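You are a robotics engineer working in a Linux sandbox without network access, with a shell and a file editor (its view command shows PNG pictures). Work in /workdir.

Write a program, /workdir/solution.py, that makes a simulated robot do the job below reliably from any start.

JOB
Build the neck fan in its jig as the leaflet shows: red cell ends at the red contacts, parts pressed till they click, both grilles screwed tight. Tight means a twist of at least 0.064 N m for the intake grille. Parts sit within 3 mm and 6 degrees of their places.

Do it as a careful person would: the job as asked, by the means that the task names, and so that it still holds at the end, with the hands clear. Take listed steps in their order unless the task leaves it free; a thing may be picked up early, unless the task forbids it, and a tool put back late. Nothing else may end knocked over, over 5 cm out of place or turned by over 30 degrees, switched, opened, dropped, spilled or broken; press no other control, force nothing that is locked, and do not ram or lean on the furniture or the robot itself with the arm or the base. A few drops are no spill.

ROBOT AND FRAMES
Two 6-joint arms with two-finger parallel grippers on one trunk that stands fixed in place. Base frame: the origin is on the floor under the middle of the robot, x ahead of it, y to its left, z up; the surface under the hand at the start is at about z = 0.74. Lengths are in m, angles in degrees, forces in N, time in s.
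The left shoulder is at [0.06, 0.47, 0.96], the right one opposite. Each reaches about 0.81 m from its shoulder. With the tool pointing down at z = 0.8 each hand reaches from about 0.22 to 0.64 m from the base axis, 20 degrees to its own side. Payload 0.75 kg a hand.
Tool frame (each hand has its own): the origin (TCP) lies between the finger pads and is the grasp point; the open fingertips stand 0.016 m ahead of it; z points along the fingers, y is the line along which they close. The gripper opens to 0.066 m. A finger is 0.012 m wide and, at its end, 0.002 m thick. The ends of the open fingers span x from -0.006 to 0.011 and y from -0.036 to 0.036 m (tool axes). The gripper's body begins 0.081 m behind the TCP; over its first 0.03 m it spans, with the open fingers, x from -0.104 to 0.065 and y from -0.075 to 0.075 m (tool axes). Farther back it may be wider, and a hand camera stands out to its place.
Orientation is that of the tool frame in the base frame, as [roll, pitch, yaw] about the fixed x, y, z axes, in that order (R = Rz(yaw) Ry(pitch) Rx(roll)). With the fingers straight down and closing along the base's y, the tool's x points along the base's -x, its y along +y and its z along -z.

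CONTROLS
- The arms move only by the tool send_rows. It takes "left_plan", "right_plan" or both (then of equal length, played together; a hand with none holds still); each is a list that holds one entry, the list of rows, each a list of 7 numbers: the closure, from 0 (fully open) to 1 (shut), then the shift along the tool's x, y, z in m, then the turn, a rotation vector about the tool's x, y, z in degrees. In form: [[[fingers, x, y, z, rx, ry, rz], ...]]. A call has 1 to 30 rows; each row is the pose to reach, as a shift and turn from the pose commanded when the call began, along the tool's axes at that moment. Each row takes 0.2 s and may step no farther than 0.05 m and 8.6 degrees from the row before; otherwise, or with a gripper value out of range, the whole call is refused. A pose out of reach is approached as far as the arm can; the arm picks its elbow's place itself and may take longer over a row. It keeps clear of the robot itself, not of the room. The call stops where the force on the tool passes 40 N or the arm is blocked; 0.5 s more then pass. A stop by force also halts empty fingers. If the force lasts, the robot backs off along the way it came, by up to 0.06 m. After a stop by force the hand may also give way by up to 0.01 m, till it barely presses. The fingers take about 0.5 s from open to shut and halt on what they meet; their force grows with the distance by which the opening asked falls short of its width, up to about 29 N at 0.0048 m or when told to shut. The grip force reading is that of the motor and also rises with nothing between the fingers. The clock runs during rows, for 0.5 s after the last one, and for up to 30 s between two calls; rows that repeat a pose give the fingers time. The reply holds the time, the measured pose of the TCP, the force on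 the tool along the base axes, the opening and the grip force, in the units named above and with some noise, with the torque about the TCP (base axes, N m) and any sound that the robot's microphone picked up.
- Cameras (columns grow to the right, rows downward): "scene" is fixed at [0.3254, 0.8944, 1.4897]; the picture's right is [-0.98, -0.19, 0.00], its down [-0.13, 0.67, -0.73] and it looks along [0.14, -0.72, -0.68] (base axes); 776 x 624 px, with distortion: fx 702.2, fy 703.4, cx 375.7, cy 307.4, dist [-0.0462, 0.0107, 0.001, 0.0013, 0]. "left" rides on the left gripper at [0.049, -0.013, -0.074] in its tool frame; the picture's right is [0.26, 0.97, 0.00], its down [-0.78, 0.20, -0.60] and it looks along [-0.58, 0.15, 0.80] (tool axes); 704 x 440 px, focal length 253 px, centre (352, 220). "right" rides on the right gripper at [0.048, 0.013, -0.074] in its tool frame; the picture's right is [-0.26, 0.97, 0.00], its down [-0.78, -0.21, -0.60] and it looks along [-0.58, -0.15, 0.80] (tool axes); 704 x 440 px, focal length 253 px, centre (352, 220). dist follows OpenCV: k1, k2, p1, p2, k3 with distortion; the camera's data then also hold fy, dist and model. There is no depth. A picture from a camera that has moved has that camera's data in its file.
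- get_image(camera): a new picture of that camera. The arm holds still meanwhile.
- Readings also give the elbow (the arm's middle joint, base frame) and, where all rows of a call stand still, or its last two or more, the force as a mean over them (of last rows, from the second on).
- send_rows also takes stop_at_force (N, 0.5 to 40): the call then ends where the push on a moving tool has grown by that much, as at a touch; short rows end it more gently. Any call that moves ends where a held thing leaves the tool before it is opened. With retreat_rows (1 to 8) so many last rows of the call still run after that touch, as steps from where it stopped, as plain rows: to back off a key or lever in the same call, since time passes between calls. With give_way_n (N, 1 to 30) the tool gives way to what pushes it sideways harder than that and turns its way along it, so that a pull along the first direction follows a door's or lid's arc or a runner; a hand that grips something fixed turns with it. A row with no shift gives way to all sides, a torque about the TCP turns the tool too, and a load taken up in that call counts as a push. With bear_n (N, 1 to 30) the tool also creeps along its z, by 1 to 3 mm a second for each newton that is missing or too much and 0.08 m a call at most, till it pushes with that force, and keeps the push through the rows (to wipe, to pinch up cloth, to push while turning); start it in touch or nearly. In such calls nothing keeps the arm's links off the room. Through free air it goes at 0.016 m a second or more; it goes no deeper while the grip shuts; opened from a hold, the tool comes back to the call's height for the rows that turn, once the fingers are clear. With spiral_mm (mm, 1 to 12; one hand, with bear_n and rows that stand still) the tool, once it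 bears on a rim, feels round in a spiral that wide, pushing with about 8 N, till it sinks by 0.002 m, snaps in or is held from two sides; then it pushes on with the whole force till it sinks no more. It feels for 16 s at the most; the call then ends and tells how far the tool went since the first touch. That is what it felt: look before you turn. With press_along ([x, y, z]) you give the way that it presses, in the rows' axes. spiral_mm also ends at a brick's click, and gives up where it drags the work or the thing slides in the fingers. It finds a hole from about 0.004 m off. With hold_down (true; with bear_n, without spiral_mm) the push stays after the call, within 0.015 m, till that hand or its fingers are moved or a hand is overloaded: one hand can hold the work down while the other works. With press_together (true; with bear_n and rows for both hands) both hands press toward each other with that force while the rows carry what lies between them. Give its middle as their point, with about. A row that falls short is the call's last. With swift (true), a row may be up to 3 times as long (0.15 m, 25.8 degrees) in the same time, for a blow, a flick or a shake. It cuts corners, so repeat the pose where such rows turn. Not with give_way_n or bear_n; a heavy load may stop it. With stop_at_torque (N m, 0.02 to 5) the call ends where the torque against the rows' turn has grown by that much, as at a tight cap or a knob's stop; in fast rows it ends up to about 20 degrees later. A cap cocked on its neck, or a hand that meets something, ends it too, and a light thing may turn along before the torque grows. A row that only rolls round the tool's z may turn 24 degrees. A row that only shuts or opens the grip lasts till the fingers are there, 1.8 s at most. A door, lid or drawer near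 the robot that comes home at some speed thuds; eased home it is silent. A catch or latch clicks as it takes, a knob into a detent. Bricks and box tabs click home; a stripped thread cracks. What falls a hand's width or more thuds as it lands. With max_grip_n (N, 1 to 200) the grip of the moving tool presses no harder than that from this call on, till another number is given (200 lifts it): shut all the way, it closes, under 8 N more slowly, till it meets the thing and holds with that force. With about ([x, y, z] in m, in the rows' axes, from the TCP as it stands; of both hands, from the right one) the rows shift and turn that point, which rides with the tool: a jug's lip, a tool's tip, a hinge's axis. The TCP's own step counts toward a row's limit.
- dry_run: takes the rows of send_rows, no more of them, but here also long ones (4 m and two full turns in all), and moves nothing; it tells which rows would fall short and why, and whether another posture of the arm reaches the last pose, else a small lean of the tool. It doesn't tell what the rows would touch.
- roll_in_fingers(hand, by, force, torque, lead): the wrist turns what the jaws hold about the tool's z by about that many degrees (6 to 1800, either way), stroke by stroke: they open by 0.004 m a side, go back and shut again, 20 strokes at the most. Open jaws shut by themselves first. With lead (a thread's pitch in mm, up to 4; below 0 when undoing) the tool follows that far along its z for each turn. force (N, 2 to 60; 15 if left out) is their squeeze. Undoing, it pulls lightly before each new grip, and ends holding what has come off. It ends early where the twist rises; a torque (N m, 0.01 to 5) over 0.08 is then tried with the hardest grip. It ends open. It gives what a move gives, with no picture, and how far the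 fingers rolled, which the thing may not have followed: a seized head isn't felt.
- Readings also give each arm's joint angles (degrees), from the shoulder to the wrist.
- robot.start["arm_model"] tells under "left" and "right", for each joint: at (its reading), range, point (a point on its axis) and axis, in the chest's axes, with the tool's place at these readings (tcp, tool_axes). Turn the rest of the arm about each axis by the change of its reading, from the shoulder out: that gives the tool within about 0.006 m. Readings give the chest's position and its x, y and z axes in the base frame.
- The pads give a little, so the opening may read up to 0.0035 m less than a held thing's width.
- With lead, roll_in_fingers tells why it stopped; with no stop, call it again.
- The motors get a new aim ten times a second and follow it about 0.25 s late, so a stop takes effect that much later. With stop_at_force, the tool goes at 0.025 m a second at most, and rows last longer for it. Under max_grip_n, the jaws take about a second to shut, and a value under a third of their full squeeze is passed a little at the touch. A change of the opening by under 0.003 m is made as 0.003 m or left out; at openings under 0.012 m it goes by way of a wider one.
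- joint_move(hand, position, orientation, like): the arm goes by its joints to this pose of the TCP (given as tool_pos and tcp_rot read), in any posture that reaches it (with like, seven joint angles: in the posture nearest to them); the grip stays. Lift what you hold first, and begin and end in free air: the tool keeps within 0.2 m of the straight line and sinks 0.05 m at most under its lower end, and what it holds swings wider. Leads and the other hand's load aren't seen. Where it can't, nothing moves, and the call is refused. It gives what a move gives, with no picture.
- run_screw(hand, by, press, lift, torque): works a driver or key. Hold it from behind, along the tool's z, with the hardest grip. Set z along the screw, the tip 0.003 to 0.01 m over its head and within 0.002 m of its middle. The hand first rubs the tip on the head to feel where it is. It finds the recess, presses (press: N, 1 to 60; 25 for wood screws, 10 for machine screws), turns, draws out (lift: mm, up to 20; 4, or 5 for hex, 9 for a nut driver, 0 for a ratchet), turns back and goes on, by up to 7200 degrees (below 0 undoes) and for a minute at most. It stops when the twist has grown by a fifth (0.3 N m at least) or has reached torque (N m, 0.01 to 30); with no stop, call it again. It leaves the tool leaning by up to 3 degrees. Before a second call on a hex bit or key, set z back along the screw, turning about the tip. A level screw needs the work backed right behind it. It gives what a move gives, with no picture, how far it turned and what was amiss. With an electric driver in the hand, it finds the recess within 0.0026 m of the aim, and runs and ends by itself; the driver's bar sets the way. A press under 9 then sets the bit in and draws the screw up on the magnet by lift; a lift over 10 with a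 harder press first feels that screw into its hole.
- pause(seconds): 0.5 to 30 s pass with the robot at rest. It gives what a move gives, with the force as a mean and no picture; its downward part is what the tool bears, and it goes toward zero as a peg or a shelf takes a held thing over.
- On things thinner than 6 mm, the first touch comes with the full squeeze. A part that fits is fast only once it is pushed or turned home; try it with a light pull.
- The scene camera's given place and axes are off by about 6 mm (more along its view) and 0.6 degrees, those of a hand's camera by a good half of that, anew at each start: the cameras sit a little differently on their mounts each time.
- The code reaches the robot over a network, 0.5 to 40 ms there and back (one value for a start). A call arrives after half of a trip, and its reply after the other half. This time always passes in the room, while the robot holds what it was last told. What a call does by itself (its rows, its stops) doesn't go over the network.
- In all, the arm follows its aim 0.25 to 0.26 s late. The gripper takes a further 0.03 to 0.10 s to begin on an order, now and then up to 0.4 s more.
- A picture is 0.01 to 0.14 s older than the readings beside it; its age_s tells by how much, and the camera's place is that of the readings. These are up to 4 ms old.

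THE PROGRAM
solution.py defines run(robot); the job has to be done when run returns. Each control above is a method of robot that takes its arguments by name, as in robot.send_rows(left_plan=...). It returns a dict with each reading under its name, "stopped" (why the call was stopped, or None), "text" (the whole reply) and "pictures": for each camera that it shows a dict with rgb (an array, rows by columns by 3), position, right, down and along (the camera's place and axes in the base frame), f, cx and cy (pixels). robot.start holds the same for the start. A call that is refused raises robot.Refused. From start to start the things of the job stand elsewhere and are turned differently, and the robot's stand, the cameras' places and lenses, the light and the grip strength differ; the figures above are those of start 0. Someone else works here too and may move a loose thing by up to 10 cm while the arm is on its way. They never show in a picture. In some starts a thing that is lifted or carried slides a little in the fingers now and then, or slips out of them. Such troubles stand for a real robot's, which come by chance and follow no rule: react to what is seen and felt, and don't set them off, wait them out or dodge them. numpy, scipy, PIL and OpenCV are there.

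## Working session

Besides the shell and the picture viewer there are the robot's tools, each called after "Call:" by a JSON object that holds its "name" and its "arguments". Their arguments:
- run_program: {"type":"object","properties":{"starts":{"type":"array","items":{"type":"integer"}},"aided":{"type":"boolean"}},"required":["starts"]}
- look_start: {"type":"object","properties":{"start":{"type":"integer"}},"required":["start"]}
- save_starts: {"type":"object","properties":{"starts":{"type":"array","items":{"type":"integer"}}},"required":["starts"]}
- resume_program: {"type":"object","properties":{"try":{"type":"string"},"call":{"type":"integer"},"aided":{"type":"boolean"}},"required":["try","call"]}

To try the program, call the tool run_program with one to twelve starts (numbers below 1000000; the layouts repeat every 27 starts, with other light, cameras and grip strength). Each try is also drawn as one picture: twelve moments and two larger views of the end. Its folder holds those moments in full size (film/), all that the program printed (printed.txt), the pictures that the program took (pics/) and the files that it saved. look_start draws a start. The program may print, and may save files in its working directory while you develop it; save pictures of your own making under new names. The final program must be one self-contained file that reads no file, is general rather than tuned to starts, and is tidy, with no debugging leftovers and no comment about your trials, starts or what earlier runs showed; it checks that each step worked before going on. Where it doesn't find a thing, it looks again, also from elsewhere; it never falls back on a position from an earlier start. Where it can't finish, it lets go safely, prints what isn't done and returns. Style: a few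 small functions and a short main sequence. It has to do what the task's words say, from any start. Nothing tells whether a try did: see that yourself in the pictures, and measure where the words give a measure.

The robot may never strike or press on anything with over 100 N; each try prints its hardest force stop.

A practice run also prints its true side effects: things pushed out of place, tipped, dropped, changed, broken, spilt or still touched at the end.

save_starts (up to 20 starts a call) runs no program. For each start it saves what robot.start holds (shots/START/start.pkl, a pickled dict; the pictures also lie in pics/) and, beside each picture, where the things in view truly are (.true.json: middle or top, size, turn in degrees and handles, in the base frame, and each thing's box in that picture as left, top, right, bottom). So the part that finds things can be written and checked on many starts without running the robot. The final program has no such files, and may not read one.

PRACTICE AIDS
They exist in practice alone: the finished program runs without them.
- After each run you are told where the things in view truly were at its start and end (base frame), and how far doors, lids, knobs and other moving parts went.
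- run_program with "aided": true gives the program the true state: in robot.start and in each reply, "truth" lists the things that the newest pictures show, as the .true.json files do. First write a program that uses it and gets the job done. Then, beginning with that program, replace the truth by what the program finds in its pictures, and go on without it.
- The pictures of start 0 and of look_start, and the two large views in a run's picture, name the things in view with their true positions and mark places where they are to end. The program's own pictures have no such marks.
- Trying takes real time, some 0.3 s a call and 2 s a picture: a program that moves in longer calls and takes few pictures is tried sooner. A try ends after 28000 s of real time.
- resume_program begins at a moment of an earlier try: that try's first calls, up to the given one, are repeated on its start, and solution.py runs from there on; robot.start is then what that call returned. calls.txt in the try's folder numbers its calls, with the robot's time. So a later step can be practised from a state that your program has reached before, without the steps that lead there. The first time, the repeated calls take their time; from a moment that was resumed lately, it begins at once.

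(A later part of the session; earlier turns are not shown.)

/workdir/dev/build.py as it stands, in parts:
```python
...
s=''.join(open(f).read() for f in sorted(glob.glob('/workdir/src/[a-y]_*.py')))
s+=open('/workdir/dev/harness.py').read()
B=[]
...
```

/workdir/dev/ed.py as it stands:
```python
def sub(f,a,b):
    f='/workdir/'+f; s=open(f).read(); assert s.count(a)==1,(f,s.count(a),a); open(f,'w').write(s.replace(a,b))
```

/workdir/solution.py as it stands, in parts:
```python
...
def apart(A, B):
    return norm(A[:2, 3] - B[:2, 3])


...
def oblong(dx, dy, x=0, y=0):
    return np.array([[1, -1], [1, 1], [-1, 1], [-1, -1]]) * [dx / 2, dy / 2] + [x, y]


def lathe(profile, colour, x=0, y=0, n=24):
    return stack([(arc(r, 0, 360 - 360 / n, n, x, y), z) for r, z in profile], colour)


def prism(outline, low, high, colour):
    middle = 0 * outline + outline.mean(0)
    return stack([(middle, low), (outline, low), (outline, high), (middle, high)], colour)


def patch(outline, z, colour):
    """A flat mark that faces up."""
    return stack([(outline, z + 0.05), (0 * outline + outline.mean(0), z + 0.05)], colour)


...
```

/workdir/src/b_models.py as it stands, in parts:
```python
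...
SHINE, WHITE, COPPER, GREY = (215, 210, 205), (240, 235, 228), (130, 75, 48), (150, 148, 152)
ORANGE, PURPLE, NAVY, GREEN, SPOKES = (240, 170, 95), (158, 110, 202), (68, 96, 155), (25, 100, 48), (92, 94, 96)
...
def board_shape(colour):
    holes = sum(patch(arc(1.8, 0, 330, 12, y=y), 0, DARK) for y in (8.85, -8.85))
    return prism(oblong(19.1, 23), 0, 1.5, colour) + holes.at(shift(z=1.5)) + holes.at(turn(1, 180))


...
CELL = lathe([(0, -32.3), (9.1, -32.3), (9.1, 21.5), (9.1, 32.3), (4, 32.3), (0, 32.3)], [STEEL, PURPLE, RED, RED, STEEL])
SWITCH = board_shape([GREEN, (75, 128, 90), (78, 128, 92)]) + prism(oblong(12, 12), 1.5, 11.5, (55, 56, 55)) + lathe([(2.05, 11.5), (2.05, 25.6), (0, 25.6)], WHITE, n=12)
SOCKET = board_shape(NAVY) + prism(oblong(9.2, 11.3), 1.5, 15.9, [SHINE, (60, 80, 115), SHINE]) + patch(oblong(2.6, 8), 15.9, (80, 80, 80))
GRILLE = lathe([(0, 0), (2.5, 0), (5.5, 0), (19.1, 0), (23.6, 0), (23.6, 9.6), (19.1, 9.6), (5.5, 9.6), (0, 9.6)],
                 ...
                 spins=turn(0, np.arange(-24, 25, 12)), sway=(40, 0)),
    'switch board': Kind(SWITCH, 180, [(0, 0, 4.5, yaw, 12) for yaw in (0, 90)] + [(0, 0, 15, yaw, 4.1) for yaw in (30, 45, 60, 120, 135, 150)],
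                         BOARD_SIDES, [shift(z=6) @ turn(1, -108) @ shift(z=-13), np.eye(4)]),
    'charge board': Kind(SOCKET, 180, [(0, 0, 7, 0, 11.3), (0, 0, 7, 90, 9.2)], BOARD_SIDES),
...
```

```bash
cd /workdir && sed -n 520,1000p solution.py
```

```text
    middle, ring = np.median(view.colours(view.project(apply(inv(view.pose) @ face, points))).sum(2), 1)
    return middle < 0.8 * ring


def mosaic(views):
    """The table as one picture from far above, put together from the views; black where none shows it."""
    top = View({'rgb': np.zeros((375, 300, 3)), 'f': 2500, 'cx': 137.5, 'cy': 187.5}, shift(z=1e4) @ turn(0, 180), None)
    ground, layers = apply(top.pose, 1e4 * top.rays(np.dstack(np.meshgrid(*map(np.arange, top.size))))), []
    for view in views:
        points = apply(inv(view.pose), ground)
        uv = view.project(points).astype(np.float32)
        hidden = cv2.remap(np.uint8(covered(view, None)), uv, None, cv2.INTER_NEAREST, borderValue=1)
        hidden |= (points[..., 2] < 50) | (norm(points, axis=2) > 700)
        layers.append(np.ma.masked_array(view.colours(uv), np.dstack([hidden] * 3)))
    top.rgb = np.ma.median(np.ma.stack(layers), 0).filled(0).astype(np.float32)
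    return top


# ---------------------------------------------------------------- finding a part that may lie anyhow

def mismatch(seen, paint):
    """From 0 to 1: how unlike the seen colours are to the painted ones, in any likely light."""
    light = np.clip((seen * paint).sum(-1) / ((paint ** 2).sum(-1) + 1), 0.65, 1.25)
    off = ((seen - light[..., None] * paint) ** 2).sum(-1)
    return off / (off + (10 + 0.06 * norm(seen, axis=-1)) ** 2)


@functools.cache
def aspects(kind):
    """How a part looks from all round: for each direction 120 points on it and 40 around it, their colours and its area."""
    lens = View({'rgb': np.zeros((64, 64, 3)), 'f': 24000 / kind.radius, 'cx': 32, 'cy': 32}, DOWN, None)
    uv, shape, table = np.indices((64, 64)).reshape(2, -1).T, kind.shape.at(inv(kind.middle)), []
    for a in range(0, 181, 12):
        for b in np.linspace(0, 360, int(30 * np.sin(np.radians(a))) + 1, endpoint=False):
            T = shift(z=1000) @ turn(0, a) @ turn(2, b)
            depth, paint = cast(lens, shape.at(T), uv)
            away = cv2.distanceTransform(np.uint8(depth >= 2000).reshape(64, 64), cv2.DIST_L2, 3).ravel()
            on, around = np.flatnonzero(away == 0), np.flatnonzero(np.abs(away - 2 - 40 / kind.radius) < 1)
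            k = np.r_[on[np.arange(120) * len(on) // 120], around[np.arange(40) * len(around) // 40]]
            table.append((T[2, :3], apply(inv(T), lens.rays(uv[k]) * np.where(away[k] == 0, depth[k], 1000)[:, None]), paint[k], len(on)))
    return [np.float32(column) for column in zip(*table)]


class Clues:
    """Where a view differs from what the known scene (world) would show, within a field of marked squares."""

    def __init__(self, view, scene, field):
        uv = np.indices(view.size[::-1] // 2)[::-1].reshape(2, -1).T * 2 + 0.5
        depth, paint = cast(view, view.hand + scene.at(inv(view.pose)), uv)
        points = apply(view.pose, view.rays(uv) * depth[:, None])
        low = (points[:, 2] < 50) & (depth < 800) & field[cells(points, 4)]
        image = np.float32(np.c_[depth, low, paint]).reshape(*view.size[::-1] // 2, 5).repeat(2, 0).repeat(2, 1)
        sheen = cv2.medianBlur(np.uint8(np.clip(view.rgb - image[..., 2:], -30, 50) + 30), 101) - np.float32(30)
        odds = [mismatch(view.rgb, np.roll(image[..., 2:], step, (0, 1)) + more)
                for step in itertools.product((-2, 0, 2), repeat=2) for more in (0, sheen)]
        self.view, self.depth, self.odd = view, image[..., 0], np.min(odds, 0) * image[..., 1]

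    def places(self, kind, count, dice):
        """Points of the scene at which something of the part's colours shows."""
        tints = np.unique(kind.shape.colours, axis=0)
        alike = self.odd - 0.6 * np.min([mismatch(self.view.rgb, 0.9 * tint) for tint in tints], 0)
        chance = cv2.blur(np.maximum(alike, 0), (5, 5)).ravel().astype(float) ** 2 + 1e-12
        v, u = np.unravel_index(dice.choice(len(chance), count, p=chance / chance.sum()), self.depth.shape)
        return apply(self.view.pose, self.view.rays(np.c_[u, v]) * (self.depth[v, u] - dice.uniform(0, 20, count))[:, None])

    def support(self, kind, poses):
        """How much of the difference the part would explain with its middle at each of these poses."""
        directions, points, colours, areas = aspects(kind)
        T = np.float32(inv(self.view.pose) @ poses)
        k = ((T[:, None, :3, 3] @ T[:, :3, :3])[:, 0] @ directions.T).argmax(1)
        seen = apply(T, points[k])
        uv = np.rint(self.view.project(seen)).astype(int)
        u, v = np.moveaxis(uv.clip(0, self.view.size - 1), -1, 0)
        shown, odd = (seen[..., 2] < self.depth[v, u] + 3) & (u == uv[..., 0]) & (v == uv[..., 1]), self.odd[v, u]
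        gain = (odd - 0.6 * mismatch(self.view.rgb[v, u], colours[k])) * shown
        return (gain[:, :120].mean(1) - 0.4 * odd[:, 120:].mean(1)) * areas[k] / areas.max()


def support(clues, kind, poses):
    each = np.array([clue.support(kind, poses) for clue in clues])
    return 0.7 * each.min(0) + 0.3 * each.mean(0)


def guess_poses(clues, kind):
    """The likeliest poses of a part's middle at several places: random ones at first, which climb toward better support."""
    def posed(numbers):
        T = turn(2, numbers[:, 3]) @ turn(1, numbers[:, 4]) @ turn(0, numbers[:, 5])
        T[:, :3, 3] = numbers[:, :3]
        return T
    dice, sway = np.random.default_rng(0), np.array([400, *kind.sway])
    places = np.concatenate([clue.places(kind, 4000, dice) for clue in clues])
    angles = dice.uniform(-sway, sway, places.shape) * np.where(dice.random((len(places), 1)) < 0.5, [1, 0.03, 0.03], 1)
    numbers = np.c_[places + dice.normal(0, [kind.radius / 4] * 2 + [0], places.shape), angles]
    scores = support(clues, kind, posed(numbers))
    reach = np.array([kind.radius / 6 + 3] * 2 + [6, 25, *np.minimum(sway[1:] / 3, 25)])
    for count, size in zip(np.geomspace(200, 16, 16).astype(int), np.geomspace(1, 0.1, 16)):
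        best = numbers[np.argsort(-scores)[:2500]]
        rivals = np.tril(norm(best[:, None, :2] - best[:, :2], axis=2) < kind.radius + 25, -1).sum(1)
        best = best[np.argsort(rivals > count / 5, kind='stable')[:count]]
        tries = best[:, None] + size * reach * dice.normal(size=(count, 2500 // count, 6)) * (np.arange(2500 // count) > 0)[:, None]
        tries[..., 4:] = tries[..., 4:].clip(-1.2 * sway[1:], 1.2 * sway[1:])
        scores = support(clues, kind, posed(tries.reshape(-1, 6))).reshape(count, -1)
        numbers, scores = tries[np.arange(count), scores.argmax(1)], scores.max(1)
    return posed(numbers)


# ---------------------------------------------------------------- the arms

SIGN = {'left': -1, 'right': 1}
MOUNT = {'left': shift(48.5, -13, -74) @ turn(2, 75.17) @ turn(0, -36.63),
         'right': shift(48.5, 13, -74) @ turn(2, 104.83) @ turn(0, -36.63)}
TABLE_Z = 740
STIFFNESS = np.array([300, 300, 300, 50, 50, 10])  # N m per radian
PARKED = np.array([15, -10, 115, 0, 75, 15])
LOWEST, HIGHEST = np.array([-170, -100, 20, -170, 14, -168]), np.array([170, 69, 170, 170, 122, 168])


class Trouble(Exception):
    """A step that did not work."""


def forward(side, q):
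    """The tool's pose for six joint angles."""
    s = SIGN[side]
    arm = shift(60, -470 * s, 220) @ turn(2, s * q[0]) @ turn(1, q[1]) @ shift(60, 0, 300) @ turn(1, q[2] - 90)
    return arm @ shift(300) @ turn(0, s * q[3]) @ turn(1, q[4]) @ turn(0, s * q[5]) @ shift(199.7) @ turn(1, 90)


def inverse(side, T):
    """The joint angles for a pose or an array of poses; beyond its reach the elbow's angle is 11."""
    s, upper = SIGN[side], np.hypot(60, 300)
    x, y, z = np.moveaxis(T[..., :3, 3] - 199.7 * T[..., :3, 2] - [60, -470 * s, 220], -1, 0)
    bend = np.arccos(np.clip((x * x + y * y + z * z - upper ** 2 - 300 ** 2) / (600 * upper), -1, 1))
    swing, crank = np.degrees(np.arctan2(y, x)), np.degrees(np.arctan(0.2))
    lift = np.degrees(np.arctan2(np.hypot(x, y), z) - np.arctan2(300 * np.sin(bend), upper + 300 * np.cos(bend))) - crank
    elbow = np.degrees(bend) + crank
    W = turn(1, 90 - lift - elbow) @ turn(2, -swing) @ T @ turn(1, -90)
    wrist = np.degrees([s * np.arctan2(W[..., 1, 0], -W[..., 2, 0]), np.arccos(np.clip(W[..., 0, 0], -1, 1)),
                        s * np.arctan2(W[..., 0, 1], W[..., 0, 2])])
    return np.stack([s * swing, lift, elbow, *wrist], -1)


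class Arm:
    """One arm. Its poses are true ones in the world: the readings, corrected by what its camera saw."""

    DOUBT = np.array([1, 1.5, 1.5, 2.5, 2.5, 2.5, 30, 30, 2, 0.2, 0.2, 5, 0.5, 0.5, 0.5, 0.2, 0.2, 0.2])

    def __init__(self, robot, side, sounds):
        self.robot, self.side, self.sounds, self.closure, self.drags, self.failures = robot, side, sounds, 0.0, [], []
        self.load = self.width = self.grip = self.pinched = None
        self.mount, self.stand, self.errors, self.sightings = MOUNT[side], shift(-420, -60), np.zeros(18), []
        self.read(robot.start)

    def read(self, reply):
        T = shift(*np.multiply(reply[self.side + '_tool_pos'], 1000) - [0, 0, TABLE_Z])
        T[:3, :3] = Rotation.from_euler('xyz', reply[self.side + '_tcp_rot'], degrees=True).as_matrix()
        self.q, self.opening = inverse(self.side, T), 1000 * reply[self.side + '_gripper_width']
        self.force, self.moment, self.reply = np.array(reply[self.side + '_force']), np.array(reply[self.side + '_moment']), reply
        self.sounds.update({sound: reply['text'].count(sound) for sound in ('snap', 'pop')})
        if self.load:
            self.load.trail = [(self.tool @ inv(self.grip) @ self.load.kind.middle)[:2, 3]] + self.load.trail[:1]
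            if self.opening < max(self.width - 4, self.width / 2):
                self.load = None
                raise Trouble('it slipped out of the fingers')

    def take(self, part, pose):
        """Notes that the fingers have closed on a part at this pose."""
        self.load, self.width = part, self.opening
        self.grip = self.pinched = inv(pose) @ self.tool

    @property
    def pressure(self):
        """The upward force, beyond what the joints' friction showed while the tool was sinking freely."""
        return self.force[2] - np.median(self.drags[-5:] or [3])

    def model(self, q, errors):
        """The errors are six joint offsets, a twist of the arm's stand and a twist of its hand."""
        return from_twist(errors[6:12]) @ self.stand @ forward(self.side, (q + errors[:6]).T) @ from_twist(errors[12:])

    @property
    def tool(self):
        return self.model(self.q, self.errors)

    def joints(self, T):
        before, after = from_twist(self.errors[6:12]) @ self.stand, from_twist(self.errors[12:])
        return inverse(self.side, inv(before) @ T @ inv(after)) - self.errors[:6]

    def reaches(self, T):
        q = self.joints(T)
        return ((q > LOWEST) & (q < HIGHEST)).all(-1)

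    def learn(self, q, camera, covariance):
        """Adds a measured camera pose and fits the arm's errors to all of them."""
        floor = np.diag(np.square([0.5, 0.5, 0.5, 0.15, 0.15, 0.15]))
        self.sightings.append((q, camera, np.linalg.cholesky(inv(4 * covariance + floor)).T))
        qs, cameras, weights = map(np.array, zip(*self.sightings))

        def misses(errors):
            miss = to_twist(cameras @ inv(self.model(qs, errors) @ self.mount))
            return np.r_[(weights @ miss[..., None]).ravel(), errors / self.DOUBT]
        self.errors = least_squares(misses, self.errors, loss='soft_l1', f_scale=2, xtol=1e-4, ftol=1e-4).x

    def view(self, picture, q, opening):
        return View(picture, self.model(q, self.errors) @ self.mount, finger_shape(opening).at(inv(self.mount)))

    def photograph(self):
        reply = self.robot.get_image(camera=self.side)
        return reply['pictures'][self.side], self.q, self.opening

    def find_mount(self):
        """Measures where the camera sits from where it sees the fingertips."""
        upright = turn(0, 180)
        view = View(self.photograph()[0], upright @ MOUNT[self.side], None)
        tool, quality, _ = fit(view, finger_shape(self.opening), upright, [3, 3, 3, 0.2, 0.2, 0.2], reaches=(30, 10, 4, 3))
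        self.mount = inv(tool) @ view.pose
        return quality > 0.75

    def aim(self, target, distance, yaw, tilt):
        """The tool pose from which the target shows in the clear upper part of the picture."""
        T = turn(2, yaw) @ turn(1, -tilt) @ DOWN
        return shift(*(target - apply(T @ self.mount, distance * unit(np.array([0, -0.4, 1]))))) @ T

    def rows(self, moves, **options):
        plan = [[self.closure, *(np.divide(move, [1000, 1000, 1000, 1, 1, 1])).tolist()] for move in moves]
        height = self.tool[2, 3]
        try:
            self.read(self.robot.send_rows(**{self.side + '_plan': [plan]}, **options))
        except self.robot.Refused:
            raise Trouble('the arm refused a move')
        if self.tool[2, 3] < height - 1.5 and self.pressure < 6:
            self.drags.append(self.force[2])

    def open_to(self, opening, **options):
        self.closure = float(np.clip(1 - opening / 66, 0, 1))
        self.rows(np.zeros((3, 6)), **options)

    def swing(self, q):
        """Goes to these joint angles, through free air."""
        goal, self.drags = forward(self.side, q), []
        try:
            self.read(self.robot.joint_move(hand=self.side, position=((goal[:3, 3] + [0, 0, TABLE_Z]) / 1000).tolist(),
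                                            orientation=Rotation.from_matrix(goal[:3, :3]).as_euler('xyz', degrees=True).tolist(),
                                            like=np.insert(q, 2, 0).tolist()))
        except self.robot.Refused:
            raise Trouble('the arm found no way')

    def follow(self, path, **options):
        """Moves through these joint angles."""
        self.rows(to_twist(inv(forward(self.side, self.q)) @ forward(self.side, path.T)), **options)

    def change(self, angles, count=2):
        """Adds these joint angles to the commanded ones."""
        move = to_twist(inv(forward(self.side, self.q)) @ forward(self.side, self.q + angles))
        self.rows(np.linspace(0, move, count + 1)[1:])

    def step(self, T):
        """Makes good the way from where the tool is to T."""
        self.change(self.joints(T) - self.q, min(int(norm((T - self.tool)[:3, 3]) / 4 + norm(self.joints(T) - self.q)) + 2, 30))

    def creep(self, T, drop):
        """Sinks a little and steers the fingertips over T. The big joints stick, so only the wrist steers."""
        steering = np.eye(6)[[1, 3, 4, 5]]
        poses = np.r_[self.model(self.q + steering, self.errors), [T]] @ TIP
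        here = self.tool @ TIP
        *effects, miss = np.c_[poses[:, :3, 3] - here[:3, 3], to_twist(poses @ inv(here))[:, 5]]
        self.change(np.linalg.solve(np.transpose(effects), [*0.7 * miss[:2], -drop, 0.5 * miss[3]]) @ steering)

    def wind(self, axis, angle, **options):
        """Turns the hand clockwise round an upright axis."""
        poses = shift(*axis) @ turn(2, np.linspace(0, -angle, int(angle / 8.2) + 2)[1:]) @ shift(*-axis) @ self.tool
        self.follow(self.joints(poses), **options)

    def miss(self, T):
        """Where the fingertips are, counted from where they would be at T."""
        return ((self.tool - T) @ TIP)[:3, 3]

    def push(self, force):
        """Adds this much downward force at the fingertips, by asking of each joint what that force would bend it."""
        levers = ((self.model(self.q + np.eye(6), self.errors) - self.tool) @ TIP)[:, 2, 3] * np.degrees(0.001)
        self.change(np.degrees(-force * levers / STIFFNESS), 2 + int(abs(force) / 4))

    def ease(self):
        """Takes back what the hand presses with, downward and sideways."""
        if self.pressure > 3:
            self.push(1 - self.pressure)
        self.rows(np.zeros((4, 6)), give_way_n=1)

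    def bearing(self, force):
        """The options with which a move presses straight down."""
        return {'bear_n': force, 'press_along': (-self.tool[2, :3]).tolist()}

    def spiral(self, force):
        self.rows(np.zeros((8, 6)), spiral_mm=3, **self.bearing(force))


# ---------------------------------------------------------------- the bench and the ways across it

HOVER = 65  # the height from which the hand comes down
PLAY, SLACK = 10, 7  # how much wider than a part the fingers open, to pick it up and to let it go
TOUCH, PUSH = 4.5, 33  # the force that counts as a touch, and the hardest push
FIRM = 0.3  # the twist (N m) at which a grille is tight for sure, whatever the joints' friction adds
THREAD = 1000  # the least turn that brings a grille down its thread
SURE = 0.36  # the score above which a find of the survey needs no closer look
FAINT, CLEAR = 0.03, 0.075  # the scores above which a lost part may be there, and is
LEGS = 14  # how often a part may be picked up
CLOCKWISE = turn(2, np.arange(0, -360, -10))
SLIDES = [shift(x) for x in (0, 4, -4, 8, -8)] + [turn(1, 15), turn(1, -15)]  # how a part may move in the grip
Leg = collections.namedtuple('Leg', 'arm source grip width target final')


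class Part:
    """A part with its place in the shell.

    While it is lost it has no pose, only a trail of where it last was. Decoys are poses at which it was wrongly seen.
    """

    def __init__(self, name, *place):
        self.name, self.kind, self.goal = name, KINDS[name], shift(*place)
        self.pose, self.trail, self.decoys, self.searches, self.fitted = None, [], [], 0, False

    @property
    def shape(self):
        return self.kind.shape.at(self.pose)

    def lose(self):
        self.pose, self.trail = None, [(self.pose @ self.kind.middle)[:2, 3]]


class Relief:
    """The heights of whatever stands on the table, grown sideways by 1, 6 and 15 mm."""

    def __init__(self, shape):
        heights = from_above(shape, LOW, HIGH, 1)[0].copy()
        self.fine, self.near, self.wide = (cv2.dilate(heights, np.ones((2 * r + 1, 2 * r + 1))) for r in (1, 6, 15))

    def gap(self, heights, points):
        """The least height of each set of points above the relief."""
        return (points[..., 2] - heights[cells(points, 1)]).min(-1)


def strain(arm, poses, opening, relief):
    """How awkward each of these tool poses is to come down to; infinite if out of reach or obstructed."""
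    q, cost = arm.joints(poses), np.full(poses.shape[:-2], np.inf)
    ok = arm.reaches(poses) & arm.reaches(shift(z=HOVER) @ poses)
    T, (tips, body) = poses[ok], hand_points(opening)
    room, tips = relief.gap(relief.wide, apply(T, body)), apply(T, tips)
    gaze = np.degrees(np.arccos(-T[:, 2, :3] @ unit(TIP[:3, 3] - arm.mount[:3, 3])))
    stretch = np.maximum((q[ok][:, [1, 2, 4]] - [60, 55, 32]) / [4, -20, -10], 0)
    posture = (lean(T) / 25) ** 2 + (gaze / 55) ** 4 + (stretch ** 2).sum(1) + (q[ok][:, 5] / 160) ** 4
    crowding = 1.5 * (relief.gap(relief.near, tips) < 0) + np.clip(1 - room / 25, 0, 1)
    for failed in arm.failures:
        posture += (norm((T - failed)[:, :3, 3], axis=1) < 30) * np.where((T * failed)[:, :3, :3].sum((1, 2)) > 2.7, 3, 1)
    cost[ok] = np.where((relief.gap(relief.fine, tips) > 0.3) & (room > 5), posture + crowding, np.inf)
    return cost


def cheapest(arms, kind, holds, sources, targets, onward, relief):
    """For each source pose, the cost of the best leg to any target plus its onward cost; and that leg for the first."""
    costs, best, final = np.full(len(sources), np.inf), None, onward.max() == 0
    near = np.argsort(onward)[:300]
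    ends, awry = targets[near, None] @ kind.spins, np.r_[[0] * len(kind.spins), 3 + np.abs(kind.skews) / 6]
    for arm, (grip, width) in itertools.product(arms, holds):
        pinch = shift(*(grip @ TIP)[:3, 3])
        starts = sources[:, None] @ np.r_[kind.spins, pinch @ turn(2, kind.skews) @ inv(pinch)]
        shaky = 5 * (width < 6) + apart(pinch, kind.middle) / 20
        placing = (1 if final else 0.5) * strain(arm, ends @ grip, width + SLACK, relief) + onward[near, None] + shaky
        if placing.min() < costs.max():
            picking = 0.5 * strain(arm, starts @ grip, width + PLAY, relief) + awry
            if picking[0].min() + placing.min() < costs[0]:
                best = Leg(arm, starts[0, picking[0].argmin()], grip, width, ends.reshape(-1, 4, 4)[placing.argmin()], final)
            costs = np.minimum(costs, picking.min(1) + placing.min())
    return costs, best


class Bench:
    """All that is known of the work place. Bare marks the free table top, in squares of 4 mm."""

    def __init__(self, robot):
        self.sounds = collections.Counter()
        self.arms = [Arm(robot, side, self.sounds) for side in SIGN]
        self.parts = [Part(*step) for step in STEPS]
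        self.furniture, self.bare = JIG, None

    @property
    def clicked(self):
        """Whether the part that is being fitted has clicked home, and all that popped out has clicked again."""
        return self.sounds['snap'] - self.sounds['pop'] > sum(p.fitted and p.name != 'grille' for p in self.parts)

    def scene(self, without=None):
        return sum([self.furniture, SHELL] + [p.shape for p in self.parts if p.pose is not None and p is not without])

    def assembly(self, without=None):
        return sum([SHELL] + [p.shape for p in self.parts if p.pose is p.goal and p is not without])

    def spots(self, kind, period, relief):
        """Poses on the table in which a part has room around it: the roomiest in each square of 48 mm."""
        room = 4 * cv2.distanceTransform(np.uint8(self.bare & (relief.fine[::4, ::4] == 0)), cv2.DIST_L2, 5)
        outline = np.unique(np.round(np.r_[kind.shape.faces.mean(1), kind.shape.faces[:, 0]] * [1, 1, 0] / 6) * 6, axis=0)
        squares = np.array([[shift(x + dx, y + dy) for dx in (0, 12, -12, 24) for dy in (0, 12, -12, 24)]
                            for x in range(-168, 220, 48) for y in range(-432, 433, 48)])
        spots = []
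        for yaw in range(0, period or 1, 30):
            least = np.minimum(room[cells(apply(squares @ turn(2, yaw), outline), 4)].min(-1), 32)
            spots.append(squares[np.arange(len(squares)), least.argmax(1)][least.max(1) >= 12] @ turn(2, yaw))
        return np.concatenate(spots)

    def route(self, part):
        """The next leg of the part's best way: straight to its place, or by way of free spots on the table."""
        kind, relief, stages = part.kind, Relief(self.scene(without=part)), part.kind.stages(part.pose)
        spots = self.spots(kind, 360 if len(stages) > 3 else kind.period, relief)
        onward, legs = np.zeros(1), []
        for holds, release, rest in stages:
            costs, leg = cheapest(self.arms, kind, holds, np.r_[[part.pose], spots @ rest],
                                  spots @ release if legs else part.goal[None], onward, relief)
            onward = np.minimum(costs[1:] + 1.5, onward if legs and release is rest else np.inf)
            legs.append((costs[0], leg))
            cost, leg = min(legs, key=lambda item: item[0])
            if cost <= onward.min(initial=np.inf):
                break
        if leg is None:
            part.lose()
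            raise Trouble('no hand can take it to its place')
        return leg

    def travel(self, arm, goal):
        """Goes to these joint angles by the most direct way that clears everything; the other arm stands aside."""
        for other in self.arms:
            if other is not arm and np.abs(other.q - PARKED).max() > 10:
                self.travel_alone(other, PARKED)
        self.travel_alone(arm, goal)

    def travel_alone(self, arm, goal):
        relief, points = Relief(self.scene()), np.concatenate(hand_points(arm.opening))[::2]
        if arm.load:
            points = np.r_[points, apply(inv(arm.grip), arm.load.kind.shape.faces.mean(1))]

        def room(path):
            qs = np.concatenate([np.linspace(a, b, 25) for a, b in zip([arm.q] + path, path)])
            return min(relief.gap(relief.wide, apply(arm.model(qs, arm.errors), points)).min(), 18)
        ends = np.array([arm.q, goal])
        raised = [arm.joints(shift(z=z) @ arm.model(ends, arm.errors)).clip(LOWEST, HIGHEST) for z in (30, 80)]
        tucked = np.where([1, 0, 0, 1, 0, 1], ends, PARKED)
        for q in max(([*way, goal] for way in [[], *raised, tucked]), key=room):
            for stage in np.linspace(arm.q, q, int(np.abs(q - arm.q).max() / 60) + 2)[1:]:
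                arm.swing(stage)

    def look_at(self, arm, target, distance=310, yaws=range(-60, 61, 20), unlike=()):
        """A shot of a point from the handiest pose unlike those of the given views, or None if there is no such pose."""
        poses = np.array([arm.aim(np.array(target), distance, yaw, tilt) for yaw in yaws for tilt in (-15, 0, 15, 30, 45)])
        cost = strain(arm, shift(z=-40) @ poses, 66, Relief(self.scene()))
        for view in unlike:
            cost += 10 * np.maximum(0.7 - norm(unit((poses @ arm.mount)[:, :3, 3] - target) - unit(view.pose[:3, 3] - target), axis=1), 0)
        if cost.min() < np.inf:
            self.travel(arm, arm.joints(poses[cost.argmin()]))
            if arm.closure:
                arm.open_to(66)
            return arm.photograph()


# ---------------------------------------------------------------- looking around

def sight_jig(arm, shot):
    """Looks for the jig in a shot, and corrects the arm's model by it."""
    view, jig = arm.view(*shot), JIG + SHELL
    guesses = [np.eye(4)] + [pose for _, pose in search(view, jig, 360, covered(view, None), (80, 0), 260)[:2]]
    frame, quality, covariance = max((fit(view, jig, guess, [20, 20, 10, 4, 4, 4], reaches=(20, 10, 4, 3), count=800)
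                                      for guess in guesses), key=lambda result: result[1])
    if quality > 0.72:
        if not arm.sightings:
            arm.stand = inv(level(frame)) @ arm.stand
        arm.learn(shot[1], inv(frame) @ view.pose, covariance)


def calibrate(bench, arm):
    """Finds the jig and takes it in from several sides; returns the shots."""
    shots, s = [], SIGN[arm.side]
    for x, y in ((40, 0), (40, 150), (40, -150), (-60, 0), (120, 0)):
        if not arm.sightings:
            shots.append(bench.look_at(arm, (x, y, 0), 350, [20 * s]))
            if shots[-1]:
                sight_jig(arm, shots[-1])
```

```bash
cd /workdir && sed -n 1000,1488p solution.py
```

```text
                sight_jig(arm, shots[-1])
    for x, yaw, distance in ((70, 0, 330), (70, 70, 270), (70, -50, 270), (60, 30, 220), (100, 100, 330), (40, -20, 250)):
        if 0 < len(arm.sightings) < 5:
            shots.append(bench.look_at(arm, (x, -20 * s, 0), distance, [yaw * s]))
            if shots[-1]:
                sight_jig(arm, shots[-1])
    if len(arm.sightings) < 2:
        raise Trouble('the jig was not found')
    return [arm.view(*shot) for shot in shots if shot]


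def find_furniture(bench, views):
    """The jig, the robot's trunk and the leaflet."""
    top, foot = mosaic(views), patch(oblong(60, 420, 30), 0, WHITE) + patch(oblong(110, 470, 5), -0.02, TABLE)
    guesses = [pose for _, pose in search(top, foot, 96, top.rgb.max(2) == 0, (330, 0), 150)[:2]]
    fits = [fit(view, LEAFLET, guess, [15, 15, 0.5, 0.1, 0.1, 4], reaches=(15, 6, 3)) for view in views for guess in guesses]
    sure = [(np.trace(covariance) / quality ** 8, k) for k, (_, quality, covariance) in enumerate(fits) if quality > 0.7]
    leaflet = [fits[min(sure)[1]][0]] if sure else guesses
    trunk = prism(oblong(300, 1300, 28), 0, 90, DARK).at(level(from_twist(bench.arms[0].errors[6:12]) @ bench.arms[0].stand))
    return sum([JIG, trunk] + [LEAFLET.at(pose) for pose in leaflet])


def find_bare(bench, views):
    """Where the table is green, or is covered only by a part that will leave nothing behind."""
    red, green, blue = np.moveaxis(mosaic(views).rgb[::-1], -1, 0)
    bare = cv2.morphologyEx(np.uint8((green > red + 10) & (green > blue - 5)), cv2.MORPH_CLOSE, np.ones((5, 5))) > 0
    parts = sum([JIG] + [p.shape for p in bench.parts if p.pose is not None and p.name != 'cell'])
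    bare = cv2.morphologyEx(np.uint8(bare | (Relief(parts).wide[::4, ::4] > 0)), cv2.MORPH_OPEN, np.ones((5, 5)))
    regions = cv2.connectedComponents(bare)[1]
    return regions == regions[cells(np.zeros(2), 4)]


def overlaps(name, pose, other_name, other_pose):
    """Whether two finds are too close to be two things."""
    a, b = (apply(T, KINDS[n].shape.faces.mean(1)[::3])[:, :2] for n, T in ((name, pose), (other_name, other_pose)))
    return any(cv2.pointPolygonTest(cv2.convexHull(np.float32(p)), q.mean(0).tolist(), True) > -3 for p, q in ((a, b), (b, a)))


def finds_in(bench, view, names, centre=None, radius=280):
    """Whatever the view shows of these kinds of part, within the arms' reach."""
    if centre is None:
        ray = view.pose[:3, :3] @ [0, -0.3, 1]
        centre = (view.pose[:3, 3] - ray * view.pose[2, 3] / ray[2])[:2]
    hidden = covered(view, bench.furniture)
    return [find for name in names for find in detect(view, name, hidden, centre, radius)
            if find[0] > 0.05 and abs(find[2][1, 3] - bench.arms[0].stand[1, 3]) < 640]


def distinct(finds, name):
    """The finds of this name that are the best of all at their places, the best first."""
    kept = []
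    for find in sorted(finds, key=lambda find: -find[0] - KINDS[find[1]].radius / 1000):
        if not any(overlaps(*find[1:], *other[1:]) for other in kept):
            kept.append(find)
    return [find for find in kept if find[1] == name]


def shoot(bench, place, distance, unlike=()):
    """A list with one view of a place from about this distance, by the nearer arm if it can; empty if neither can."""
    arms = sorted(bench.arms, key=lambda arm: apart(shift(*place), arm.stand @ shift(60, -470 * SIGN[arm.side])))
    for more, arm in itertools.product((0, 70, 140), arms):
        shot = bench.look_at(arm, (*place, 0), distance + more, range(-120, 121, 20), unlike)
        if shot:
            view = arm.view(*shot)
            frame, quality, _ = fit(view, JIG + bench.assembly(), np.eye(4), [2.5, 2.5, 2, 0.5, 0.5, 0.6], None, (10, 4, 3), 900)
            view.pose = inv(frame) @ view.pose if quality > 0.6 else view.pose
            return [view]
    return []


def survey(bench, views):
    """Adds views of the whole table to the given ones, and gives a pose to each part that they show."""
    for arm in bench.arms[::-1]:
        for x, y in ((-140, 110), (0, 220), (170, 230), (200, 420), (40, 420), (-120, 380)):
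            shot = bench.look_at(arm, (x, -y * SIGN[arm.side], 0))
            views += [arm.view(*shot)] if shot else []
    finds = [find for view in views for find in finds_in(bench, view, KINDS)]
    for name in KINDS:
        parts = [part for part in bench.parts if part.name == name]
        for score, _, pose in distinct(finds, name)[:len(parts) + 5]:
            if score < SURE and sum(find[0] > SURE for find in distinct(finds, name)) < len(parts):
                finds += [find for view in shoot(bench, pose[:2, 3], 190) for find in finds_in(bench, view, [name], pose[:2, 3], 120)]
        poses = [pose for score, _, pose in distinct(finds, name) if score > 0.2][:len(parts)]
        for part, pose in zip(parts, sorted(poses, key=lambda pose: -pose[1, 3])):
            part.pose = pose


def make_out(bench, part, views, field):
    """The score and the middle's pose of whatever in these views is most like the part, however it lies."""
    kind, scene = part.kind, bench.scene()
    clues, shape, finds = [Clues(view, scene + TOP, field) for view in views], kind.shape.at(inv(kind.middle)), []
    twins = [other.pose @ kind.middle for other in bench.parts if other.kind is kind and other.pose is not None]
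    for pose in [*guess_poses(clues, kind), *(find[2] @ kind.middle for find in finds_in(bench, views[0], [part.name]))]:
        qualities = []
        for view in views * 2:
            pose, quality, _ = fit(view, shape, pose, [1.5, 1.5, 1.5, 4, 4, 4], scene, (6, 3), 200)
            qualities.append(quality)
        doubts = (pose[2, 2] < -0.7) + sum(apart(pose, other) < 15 for other in part.decoys + twins * 5)
        finds.append((np.mean(qualities) ** 2 * support(clues, kind, pose[None])[0] * 0.6 ** doubts, pose))
    return max(finds, key=lambda find: find[0])


def examine(bench, part, spot, field):
    """Looks closely at a spot from two sides; returns the score and the pose of the part if it is there."""
    views = shoot(bench, spot, 180)
    views += shoot(bench, spot, 180, views)
    if not views:
        return 0, None
    score, pose = make_out(bench, part, views, field & (norm(SQUARES - spot, axis=2) < part.kind.radius + 50))
    if part.name in ('grille', 'button') and lean(pose) < 30:
        pose = pose if pose[2, 2] > 0 else pose @ turn(0, 180)
        pose = pose @ turn(0, 180 * all(holed(view, pose @ part.kind.middle) for view in views))
    pose = pose @ inv(part.kind.middle)
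    flat = level(pose) @ part.kind.rests[-1]
    return score, flat if pose[2, 2] > 0.97 and abs(pose[2, 3] - flat[2, 3]) < 4 else pose


def hunt(bench, part):
    """Yields (score, pose) for each thing that is like a lost part: first where it last was, then all over the table."""
    trail = np.linspace(part.trail[0], part.trail[-1], int(norm(part.trail[0] - part.trail[-1]) / 150 + 1.5)) if part.trail else []
    grid = np.array([(x, y) for y in (0, -220, 220, -420, 420) for x in (-70, 140)]) + 25 * part.searches * (-1) ** part.searches
    field = cv2.erode(cv2.morphologyEx(np.uint8(bench.bare), cv2.MORPH_CLOSE, np.ones((21, 21))), np.ones((3, 3))) > 0
    for place in [*trail, *sorted(grid, key=lambda place: norm(place - trail[0]) if part.trail else 0)]:
        views = shoot(bench, place, 270)
        for _ in range(2 * len(views)):
            score, pose = make_out(bench, part, views, field)
            if score < FAINT:
                break
            yield examine(bench, part, pose[:2, 3], field)
            field &= norm(SQUARES - pose[:2, 3], axis=2) > 25


def relocate(bench, part):
    """Gives a lost part the pose of the first clear find, or else that of the best faint one."""
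    best, pose = FAINT, None
    for score, found in hunt(bench, part):
        if score > best:
            best, pose = score, found
        if best > CLEAR:
            break
    part.pose, part.searches = pose, part.searches + (best <= CLEAR)
    if pose is None:
        raise Trouble('it was not found')


def get_bearings(bench):
    for arm in bench.arms:
        arm.swing(PARKED)
    views = []
    for arm in bench.arms:
        for swing in (0, 25, 50):
            if arm.find_mount():
                break
            arm.swing(PARKED + [swing, 10, -10, 0, 0, 0])
        arm.stand = bench.arms[0].stand
        views += calibrate(bench, arm)
    bench.furniture = find_furniture(bench, views)
    survey(bench, views)
    bench.bare = find_bare(bench, views)


# ---------------------------------------------------------------- picking up and setting down

def lower(arm, T, height=0, tolerance=1.0):
    """Comes down to this height above a pose, or till it touches, and returns the height reached.

    It never corrects upward, as the shoulder has wide play when it reverses.
    """
    for above in (28, 16, 10) if height > 0 else ():
        if arm.miss(T)[2] > height + above + 4 and arm.pressure < TOUCH:
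            arm.step(shift(z=height + above) @ T)
    for _ in range(30):
        *aside, above = arm.miss(shift(z=height) @ T)
        if arm.pressure > TOUCH or (above < 0.8 and norm(aside) < tolerance):
            break
        arm.creep(T, np.clip(0.7 * above, 0, 3) if norm(aside) < tolerance + 0.35 * above else 0)
        if "robot's body" in arm.reply['text']:
            raise Trouble('the hand would meet the trunk')
    return arm.miss(T)[2]


def rise(arm, height=HOVER):
    start = arm.tool
    for above in (6, 14, height):
        arm.step(shift(z=above) @ start)


def sight_part(bench, arm, part, doubt):
    """Measures a loose part again from close by."""
    view, ground = arm.view(*arm.photograph()), shift(*part.pose[:2, 3])
    shape, others = part.shape.at(inv(ground)), JIG + bench.assembly(without=part)
    spread = [doubt, doubt, min(part.kind.radius / 20, 1.5), 0.5, 0.5, 6 if part.kind.period or lean(part.pose) > 20 else 0.1]
    frame, quality, _ = fit(view, shape, ground, spread, others, (3 * doubt, 4, 3))
    if quality * likeness(view, shape.at(frame), others) < 0.25:
        part.decoys.append(part.pose @ part.kind.middle)
        part.lose()
        raise Trouble('it is not where it was')
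    part.pose = frame @ inv(ground) @ part.pose


def pick(bench, part, leg):
    arm, grip, relief = leg.arm, inv(part.pose) @ leg.source @ leg.grip, Relief(bench.scene(without=part))
    openings = [min(leg.width + PLAY * k, 66) for k in (2, 1)]
    opening = min(openings, key=lambda opening: np.round(strain(arm, part.pose @ grip[None], opening, relief)))
    arm.open_to(opening)
    bench.travel(arm, arm.joints(shift(z=HOVER) @ part.pose @ grip))
    sight_part(bench, arm, part, 5)
    lower(arm, part.pose @ grip, 7 + part.shape.faces[..., 2].max() - (part.pose @ grip @ TIP)[2, 3], 3)
    sight_part(bench, arm, part, 2)
    tool = part.pose @ grip
    part.lose()
    if lower(arm, tool, 0.5) > 3.5:
        raise Trouble('the fingers met something on the way down')
    arm.open_to(0)
    if not max(leg.width - 4.5, 0.5) < arm.opening < 1.15 * leg.width + 2:
        raise Trouble('the fingers did not get it')
    arm.take(part, tool @ inv(leg.grip))
    rise(arm)


def sight_load(arm, view, others):
    """Measures how the part sits in the fingers, where it may have slid or swivelled."""
    pinch, shape = arm.tool @ TIP, arm.load.kind.shape.at(inv(arm.pinched @ TIP))
    last = inv(TIP) @ inv(arm.grip) @ arm.pinched @ TIP
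    frame, quality, _ = fit(view, shape, pinch, [1, 0.5, 0.7, 1, 2, 2], others, (8, 4, 3), start=last)
    slid, better, _ = max((fit(view, shape, pinch @ slide, [2, 0.6, 1.5, 2, 8, 4], others, (8, 4, 3)) for slide in SLIDES),
                          key=lambda result: result[1])
    arm.grip = arm.pinched @ TIP @ inv(slid if better > quality + 0.08 else frame) @ arm.tool
    if better > quality + 0.08:
        arm.pinched = arm.grip


def let_go(arm):
    opening, arm.load = arm.opening + SLACK + 1, None
    arm.ease()
    arm.open_to(opening)
    rise(arm)


def set_down(bench, arm, target):
    part = arm.load
    bench.travel(arm, arm.joints(shift(z=HOVER) @ target @ arm.grip))
    sight_load(arm, arm.view(*arm.photograph()), JIG)
    lower(arm, target @ arm.grip, 6, 3)
    if lower(arm, target @ arm.grip, -8, 3) > 7:
        raise Trouble('the spot for it is taken')
    pose = arm.tool @ inv(arm.grip)
    part.pose = pose if pose[2, 2] < 0.7 else level(pose) @ part.kind.rests[-1]
    let_go(arm)


def free_hand(bench, arm):
    """Gets a hand clear of the work; what it holds goes to a free spot on the table."""
    if arm.load:
        arm.ease()
        rise(arm)
        kind, relief = arm.load.kind, Relief(bench.scene())
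        spots = np.concatenate(bench.spots(kind, 360, relief)[:, None] @ [kind.rests[-1], kind.on_table(arm.tool @ inv(arm.grip))])
        costs = strain(arm, spots @ arm.grip, arm.opening + SLACK, relief) + 3 * (1 - spots[:, 2, 2])
        if not np.isfinite(costs).any():
            raise Trouble('there is no spot to put it down')
        arm.failures.append(spots[costs.argmin()] @ arm.grip)
        set_down(bench, arm, spots[costs.argmin()])
    elif (arm.tool @ TIP)[2, 3] < HOVER:
        let_go(arm)


# ---------------------------------------------------------------- putting together

def sight_shell(bench, arm, view, guess=None):
    """The shell's pose as this arm sees it from here."""
    others = JIG + arm.load.kind.shape.at(arm.tool @ inv(arm.grip)) if arm.load else JIG
    guess, spread = (np.eye(4), [2.5, 2.5, 2, 0.6, 0.6, 0.8]) if guess is None else (guess, [1.2, 1.2, 1.2, 0.4, 0.4, 0.4])
    return fit(view, bench.assembly(), guess, spread, others, (10, 4, 3), 900)[0]


def align(bench, arm, shell=None):
    """Measures both the held part and the shell in one picture; returns the shell's pose."""
    view = arm.view(*arm.photograph())
    sight_load(arm, view, JIG + bench.assembly())
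    return sight_shell(bench, arm, view, shell)


def feel_in(bench, arm, pose, force):
    """Feels round for the fit for as long as that gains depth; returns the height that is left."""
    for _ in range(3):
        height = arm.miss(pose)[2]
        if height < 1.5 or bench.clicked:
            break
        arm.spiral(force)
        if arm.miss(pose)[2] > height - 4:
            break
    return arm.miss(pose)[2]


def set_in(bench, arm, target):
    """Guides the held part down into its place; returns the shell's pose."""
    fitting = FITTINGS[arm.load.name]
    bench.travel(arm, arm.joints(shift(z=HOVER) @ target @ arm.grip))
    for force in (9, 11, 13):
        shell = align(bench, arm)
        for gate in fitting.gates:
            lower(arm, shell @ target @ arm.grip, gate + 7, 3)
            shell = align(bench, arm, shell)
            lower(arm, shell @ target @ arm.grip, gate + 1.5, 0.7)
        lower(arm, shell @ target @ arm.grip, -5, 3)
        if feel_in(bench, arm, shell @ target @ arm.grip, force) < fitting.give or bench.clicked:
            return shell
        arm.ease()
        rise(arm)
    raise Trouble('it does not go in')


def press(bench, arm):
    """Presses harder and harder, till there is a click or the fingers slide."""
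    start = arm.tool
    for _ in range(18):
        if not bench.clicked and arm.pressure < PUSH and arm.miss(start)[2] > -7:
            arm.push(3)
    return bench.clicked


def press_on(bench, part, x, y, z, opening):
    """Presses with the fingertips on a point of a part that lies in its place, if a hand can get there."""
    poses = part.goal @ np.array([hold(x, y, z + 1, yaw, tilt) for yaw in range(0, 360, 15) for tilt in TILTS])
    costs = np.array([strain(arm, poses, opening, Relief(bench.scene(without=part))) for arm in bench.arms])
    if costs.min() == np.inf:
        return
    side, best = np.unravel_index(costs.argmin(), costs.shape)
    arm, pose = bench.arms[side], poses[best]
    bench.travel(arm, arm.joints(shift(z=HOVER) @ pose))
    shell = sight_shell(bench, arm, arm.view(*arm.photograph()))
    arm.open_to(opening)
    lower(arm, shell @ pose, 8)
    if lower(arm, shell @ pose, -6, 2) < 7:
        press(bench, arm)
    arm.ease()
    rise(arm)


def press_home(bench, part):
    """Presses a part till it clicks. If something was heard to pop out, the parts around it are pressed as well."""
    around = sorted((other for other in bench.parts if other.fitted and bench.sounds['pop']), key=lambda other: apart(other.goal, part.goal))
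    for each in [part, *around]:
        for top in FITTINGS[each.name].tops:
            if not bench.clicked:
                press_on(bench, each, *top)
    return bench.clicked


def lies_in_place(bench, arm, part):
    view = arm.view(*arm.photograph())
    shell = sight_shell(bench, arm, view)
    frame, quality, _ = fit(view, part.kind.shape, shell @ part.goal, [3, 3, 2, 2, 2, 3], bench.assembly().at(shell), (12, 4, 3))
    return quality > 0.4 and np.all(np.abs(to_twist(inv(shell @ part.goal) @ frame)) < [3, 3, 5.5, 6, 6, 6])


def snap_in(bench, part, arm, pose):
    """Presses the held part till it clicks, with the fingertips if it slides in the grip."""
    if not press(bench, arm) and arm.miss(pose)[2] > -2:
        arm.ease()
        arm.spiral(9)
        press(bench, arm)
    if not bench.clicked:
        arm.ease()
        if not lies_in_place(bench, arm, part):
            raise Trouble('it missed its place')
    part.pose = part.goal
    let_go(arm)
    if not press_home(bench, part):
        raise Trouble('it does not click')


def free_turn(arm, poses, relief):
    """How far each of these tool poses, 10 degrees apart clockwise, can be turned on."""
    cost = strain(arm, poses, 66, relief)
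    free = np.tile(cost < max(6, cost.min() + 4), 2)
    return np.array([10 * (np.cumprod(free[k:k + 18]).sum() - 1) for k in range(36)])


def best_stroke(bench, part, relief):
    """The arm, the tool's pose and the angle for the handiest stroke round the grille."""
    strokes = []
    for arm, (grip, _) in itertools.product(bench.arms, part.kind.holds):
        poses = part.goal @ CLOCKWISE @ grip
        angles = free_turn(arm, poses, relief)
        merit = angles - 2 * lean(poses) - 3 * np.minimum(strain(arm, poses, 66, relief), 12)
        strokes.append((merit.max(), arm, poses[merit.argmax()], angles[merit.argmax()]))
    return max(strokes, key=lambda stroke: stroke[0])[1:]


def stroke(arm, axis, angle):
    """Turns the grille while bearing on it; returns how far, and whether it came to a stop and then bore a firm twist."""
    start = arm.tool
    arm.wind(axis, max(angle, 5), stop_at_torque=0.1, **arm.bearing(3))
    turned, stopped = abs(to_twist(arm.tool @ inv(start))[5]), bool(arm.reply['stopped'])
    for _ in range(10):
        if stopped and arm.moment[2] < FIRM:
            arm.wind(axis, 2)
    return turned, stopped and arm.moment[2] >= FIRM


def screw(bench, part, arm, shell):
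    """Turns the held grille down its thread, stroke by stroke. A stop before the thread's end has to be met twice."""
    relief, axis = Relief(bench.scene(without=part)), part.goal[:3, 3]
    angle = free_turn(arm, shift(*axis) @ CLOCKWISE @ shift(*-axis) @ arm.tool, relief)[0]
    turner, start, span = best_stroke(bench, part, relief)
    arm.load, part.pose, left = None, shift(z=1.5) @ part.goal, THREAD
    for _ in range(1800 // max(span, 40)):
        turned, firm = stroke(arm, apply(shell, axis), angle)
        arm.open_to(66)
        rise(arm, 25)
        if firm and turned > left:
            return
        arm, angle, left = turner, span, 0 if firm else left - turned
        arm.open_to(66)
        bench.travel(arm, arm.joints(shift(z=35) @ start))
        shell = sight_shell(bench, arm, arm.view(*arm.photograph()))
        lower(arm, shell @ start, 1.5)
        arm.open_to(0)
    raise Trouble('it does not get tight')


def mount(bench, part, leg):
    shell = set_in(bench, leg.arm, leg.target)
    if part.name == 'grille':
        screw(bench, part, leg.arm, shell)
    else:
        snap_in(bench, part, leg.arm, shell @ leg.target @ leg.arm.grip)
    part.pose, part.fitted = part.goal, True


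# ---------------------------------------------------------------- the job

def advance(bench, part):
    """Takes a part one leg farther: to a handier spot, or into its place. A pose that fails is shunned afterward."""
    for arm in bench.arms:
        free_hand(bench, arm)
    if part.pose is None:
        relocate(bench, part)
    leg = bench.route(part)
    try:
        pick(bench, part, leg)
        mount(bench, part, leg) if leg.final else set_down(bench, leg.arm, leg.target)
    except Trouble:
        leg.arm.failures.append(min((T @ leg.grip for T in (leg.source, leg.target)), key=lambda T: apart(T, leg.arm.tool)))
        if not (leg.final and bench.clicked):
            raise
        part.pose, part.fitted, leg.arm.load = part.goal, True, None


def install(bench, part):
    for arm in bench.arms:
        arm.failures = []
    for _ in range(LEGS):
        try:
            advance(bench, part)
        except Trouble as trouble:
            print(f'{part.name}: {trouble}')
        if part.fitted:
            return
        if part.searches > 3:
            break
    raise Trouble(f'the {part.name} could not be fitted')


def withdraw(bench):
    """Lets go of whatever the hands hold, and takes them out of the way."""
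    for arm in bench.arms:
        for _ in range(3):
            try:
                free_hand(bench, arm)
                bench.travel_alone(arm, PARKED)
                break
            except Trouble as trouble:
                print(f'{arm.side} hand: {trouble}')


def run(robot):
    bench = Bench(robot)
    try:
        get_bearings(bench)
        for part in bench.parts:
            install(bench, part)
    except Trouble as trouble:
        print(f'Stopped: {trouble}.')
    withdraw(bench)
    undone = [part.name for part in bench.parts if not part.fitted]
    print('Not done: ' + ', '.join(undone) if undone else 'The neck fan is built.')
```

```bash
cd /workdir && cat dev/ed.py && cat > /tmp/wrap.py <<'EOF'
import sys
sys.path.insert(0,'/workdir/dev')
from ed import sub
sub('src/b_models.py', "SWITCH = board_shape([GREEN, (75, 128, 90), (78, 128, 92)]) + prism(oblong(12, 12), 1.5, 11.5, (55, 56, 55)) + lathe([(2.05, 11.5), (2.05, 25.6), (0, 25.6)], WHITE, n=12)",
 "SWITCH = (board_shape([GREEN, (75, 128, 90), (78, 128, 92)]) + prism(oblong(12, 12), 1.5, 11.5, (55, 56, 55))\n          + lathe([(2.05, 11.5), (2.05, 25.6), (0, 25.6)], WHITE, n=12))")
sub('src/b_models.py', "SOCKET = board_shape(NAVY) + prism(oblong(9.2, 11.3), 1.5, 15.9, [SHINE, (60, 80, 115), SHINE]) + patch(oblong(2.6, 8), 15.9, (80, 80, 80))",
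 "SOCKET = (board_shape(NAVY) + prism(oblong(9.2, 11.3), 1.5, 15.9, [SHINE, (60, 80, 115), SHINE])\n          + patch(oblong(2.6, 8), 15.9, (80, 80, 80)))")
sub('src/b_models.py', "[(0, 0, 4.5, yaw, 12) for yaw in (0, 90)] + [(0, 0, 15, yaw, 4.1)", "[(0, 0, 4.5, yaw, 12) for yaw in (0, 90)]\n                         + [(0, 0, 15, yaw, 4.1)")
sub('src/g_work.py', "    around = sorted((other for other in bench.parts if other.fitted and bench.sounds['pop']), key=lambda other: apart(other.goal, part.goal))\n    for each in [part, *around]:",
 "    around = [other for other in bench.parts if other.fitted and bench.sounds['pop']]\n    for each in [part, *sorted(around, key=lambda other: apart(other.goal, part.goal))]:")
EOF
python /tmp/wrap.py && python dev/final.py && awk 'length>134 {print FILENAME": "FNR": "length}' solution.py; wc -l solution.py; python -c "import solution"; rm -rf __pycache__
```

```text
def sub(f,a,b):
    f='/workdir/'+f; s=open(f).read(); assert s.count(a)==1,(f,s.count(a),a); open(f,'w').write(s.replace(a,b))
unused in __radd__ {'zero'}
unused globals set()
undefined set()
1491 lines; longest [(130, 764), (131, 245), (131, 1122), (131, 1260), (132, 289), (132, 474), (132, 622), (134, 267), (134, 1084), (135, 305), (138, 562), (138, 974)]
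solution.py: 305: 135
solution.py: 562: 138
solution.py: 974: 138
1491 solution.py
```

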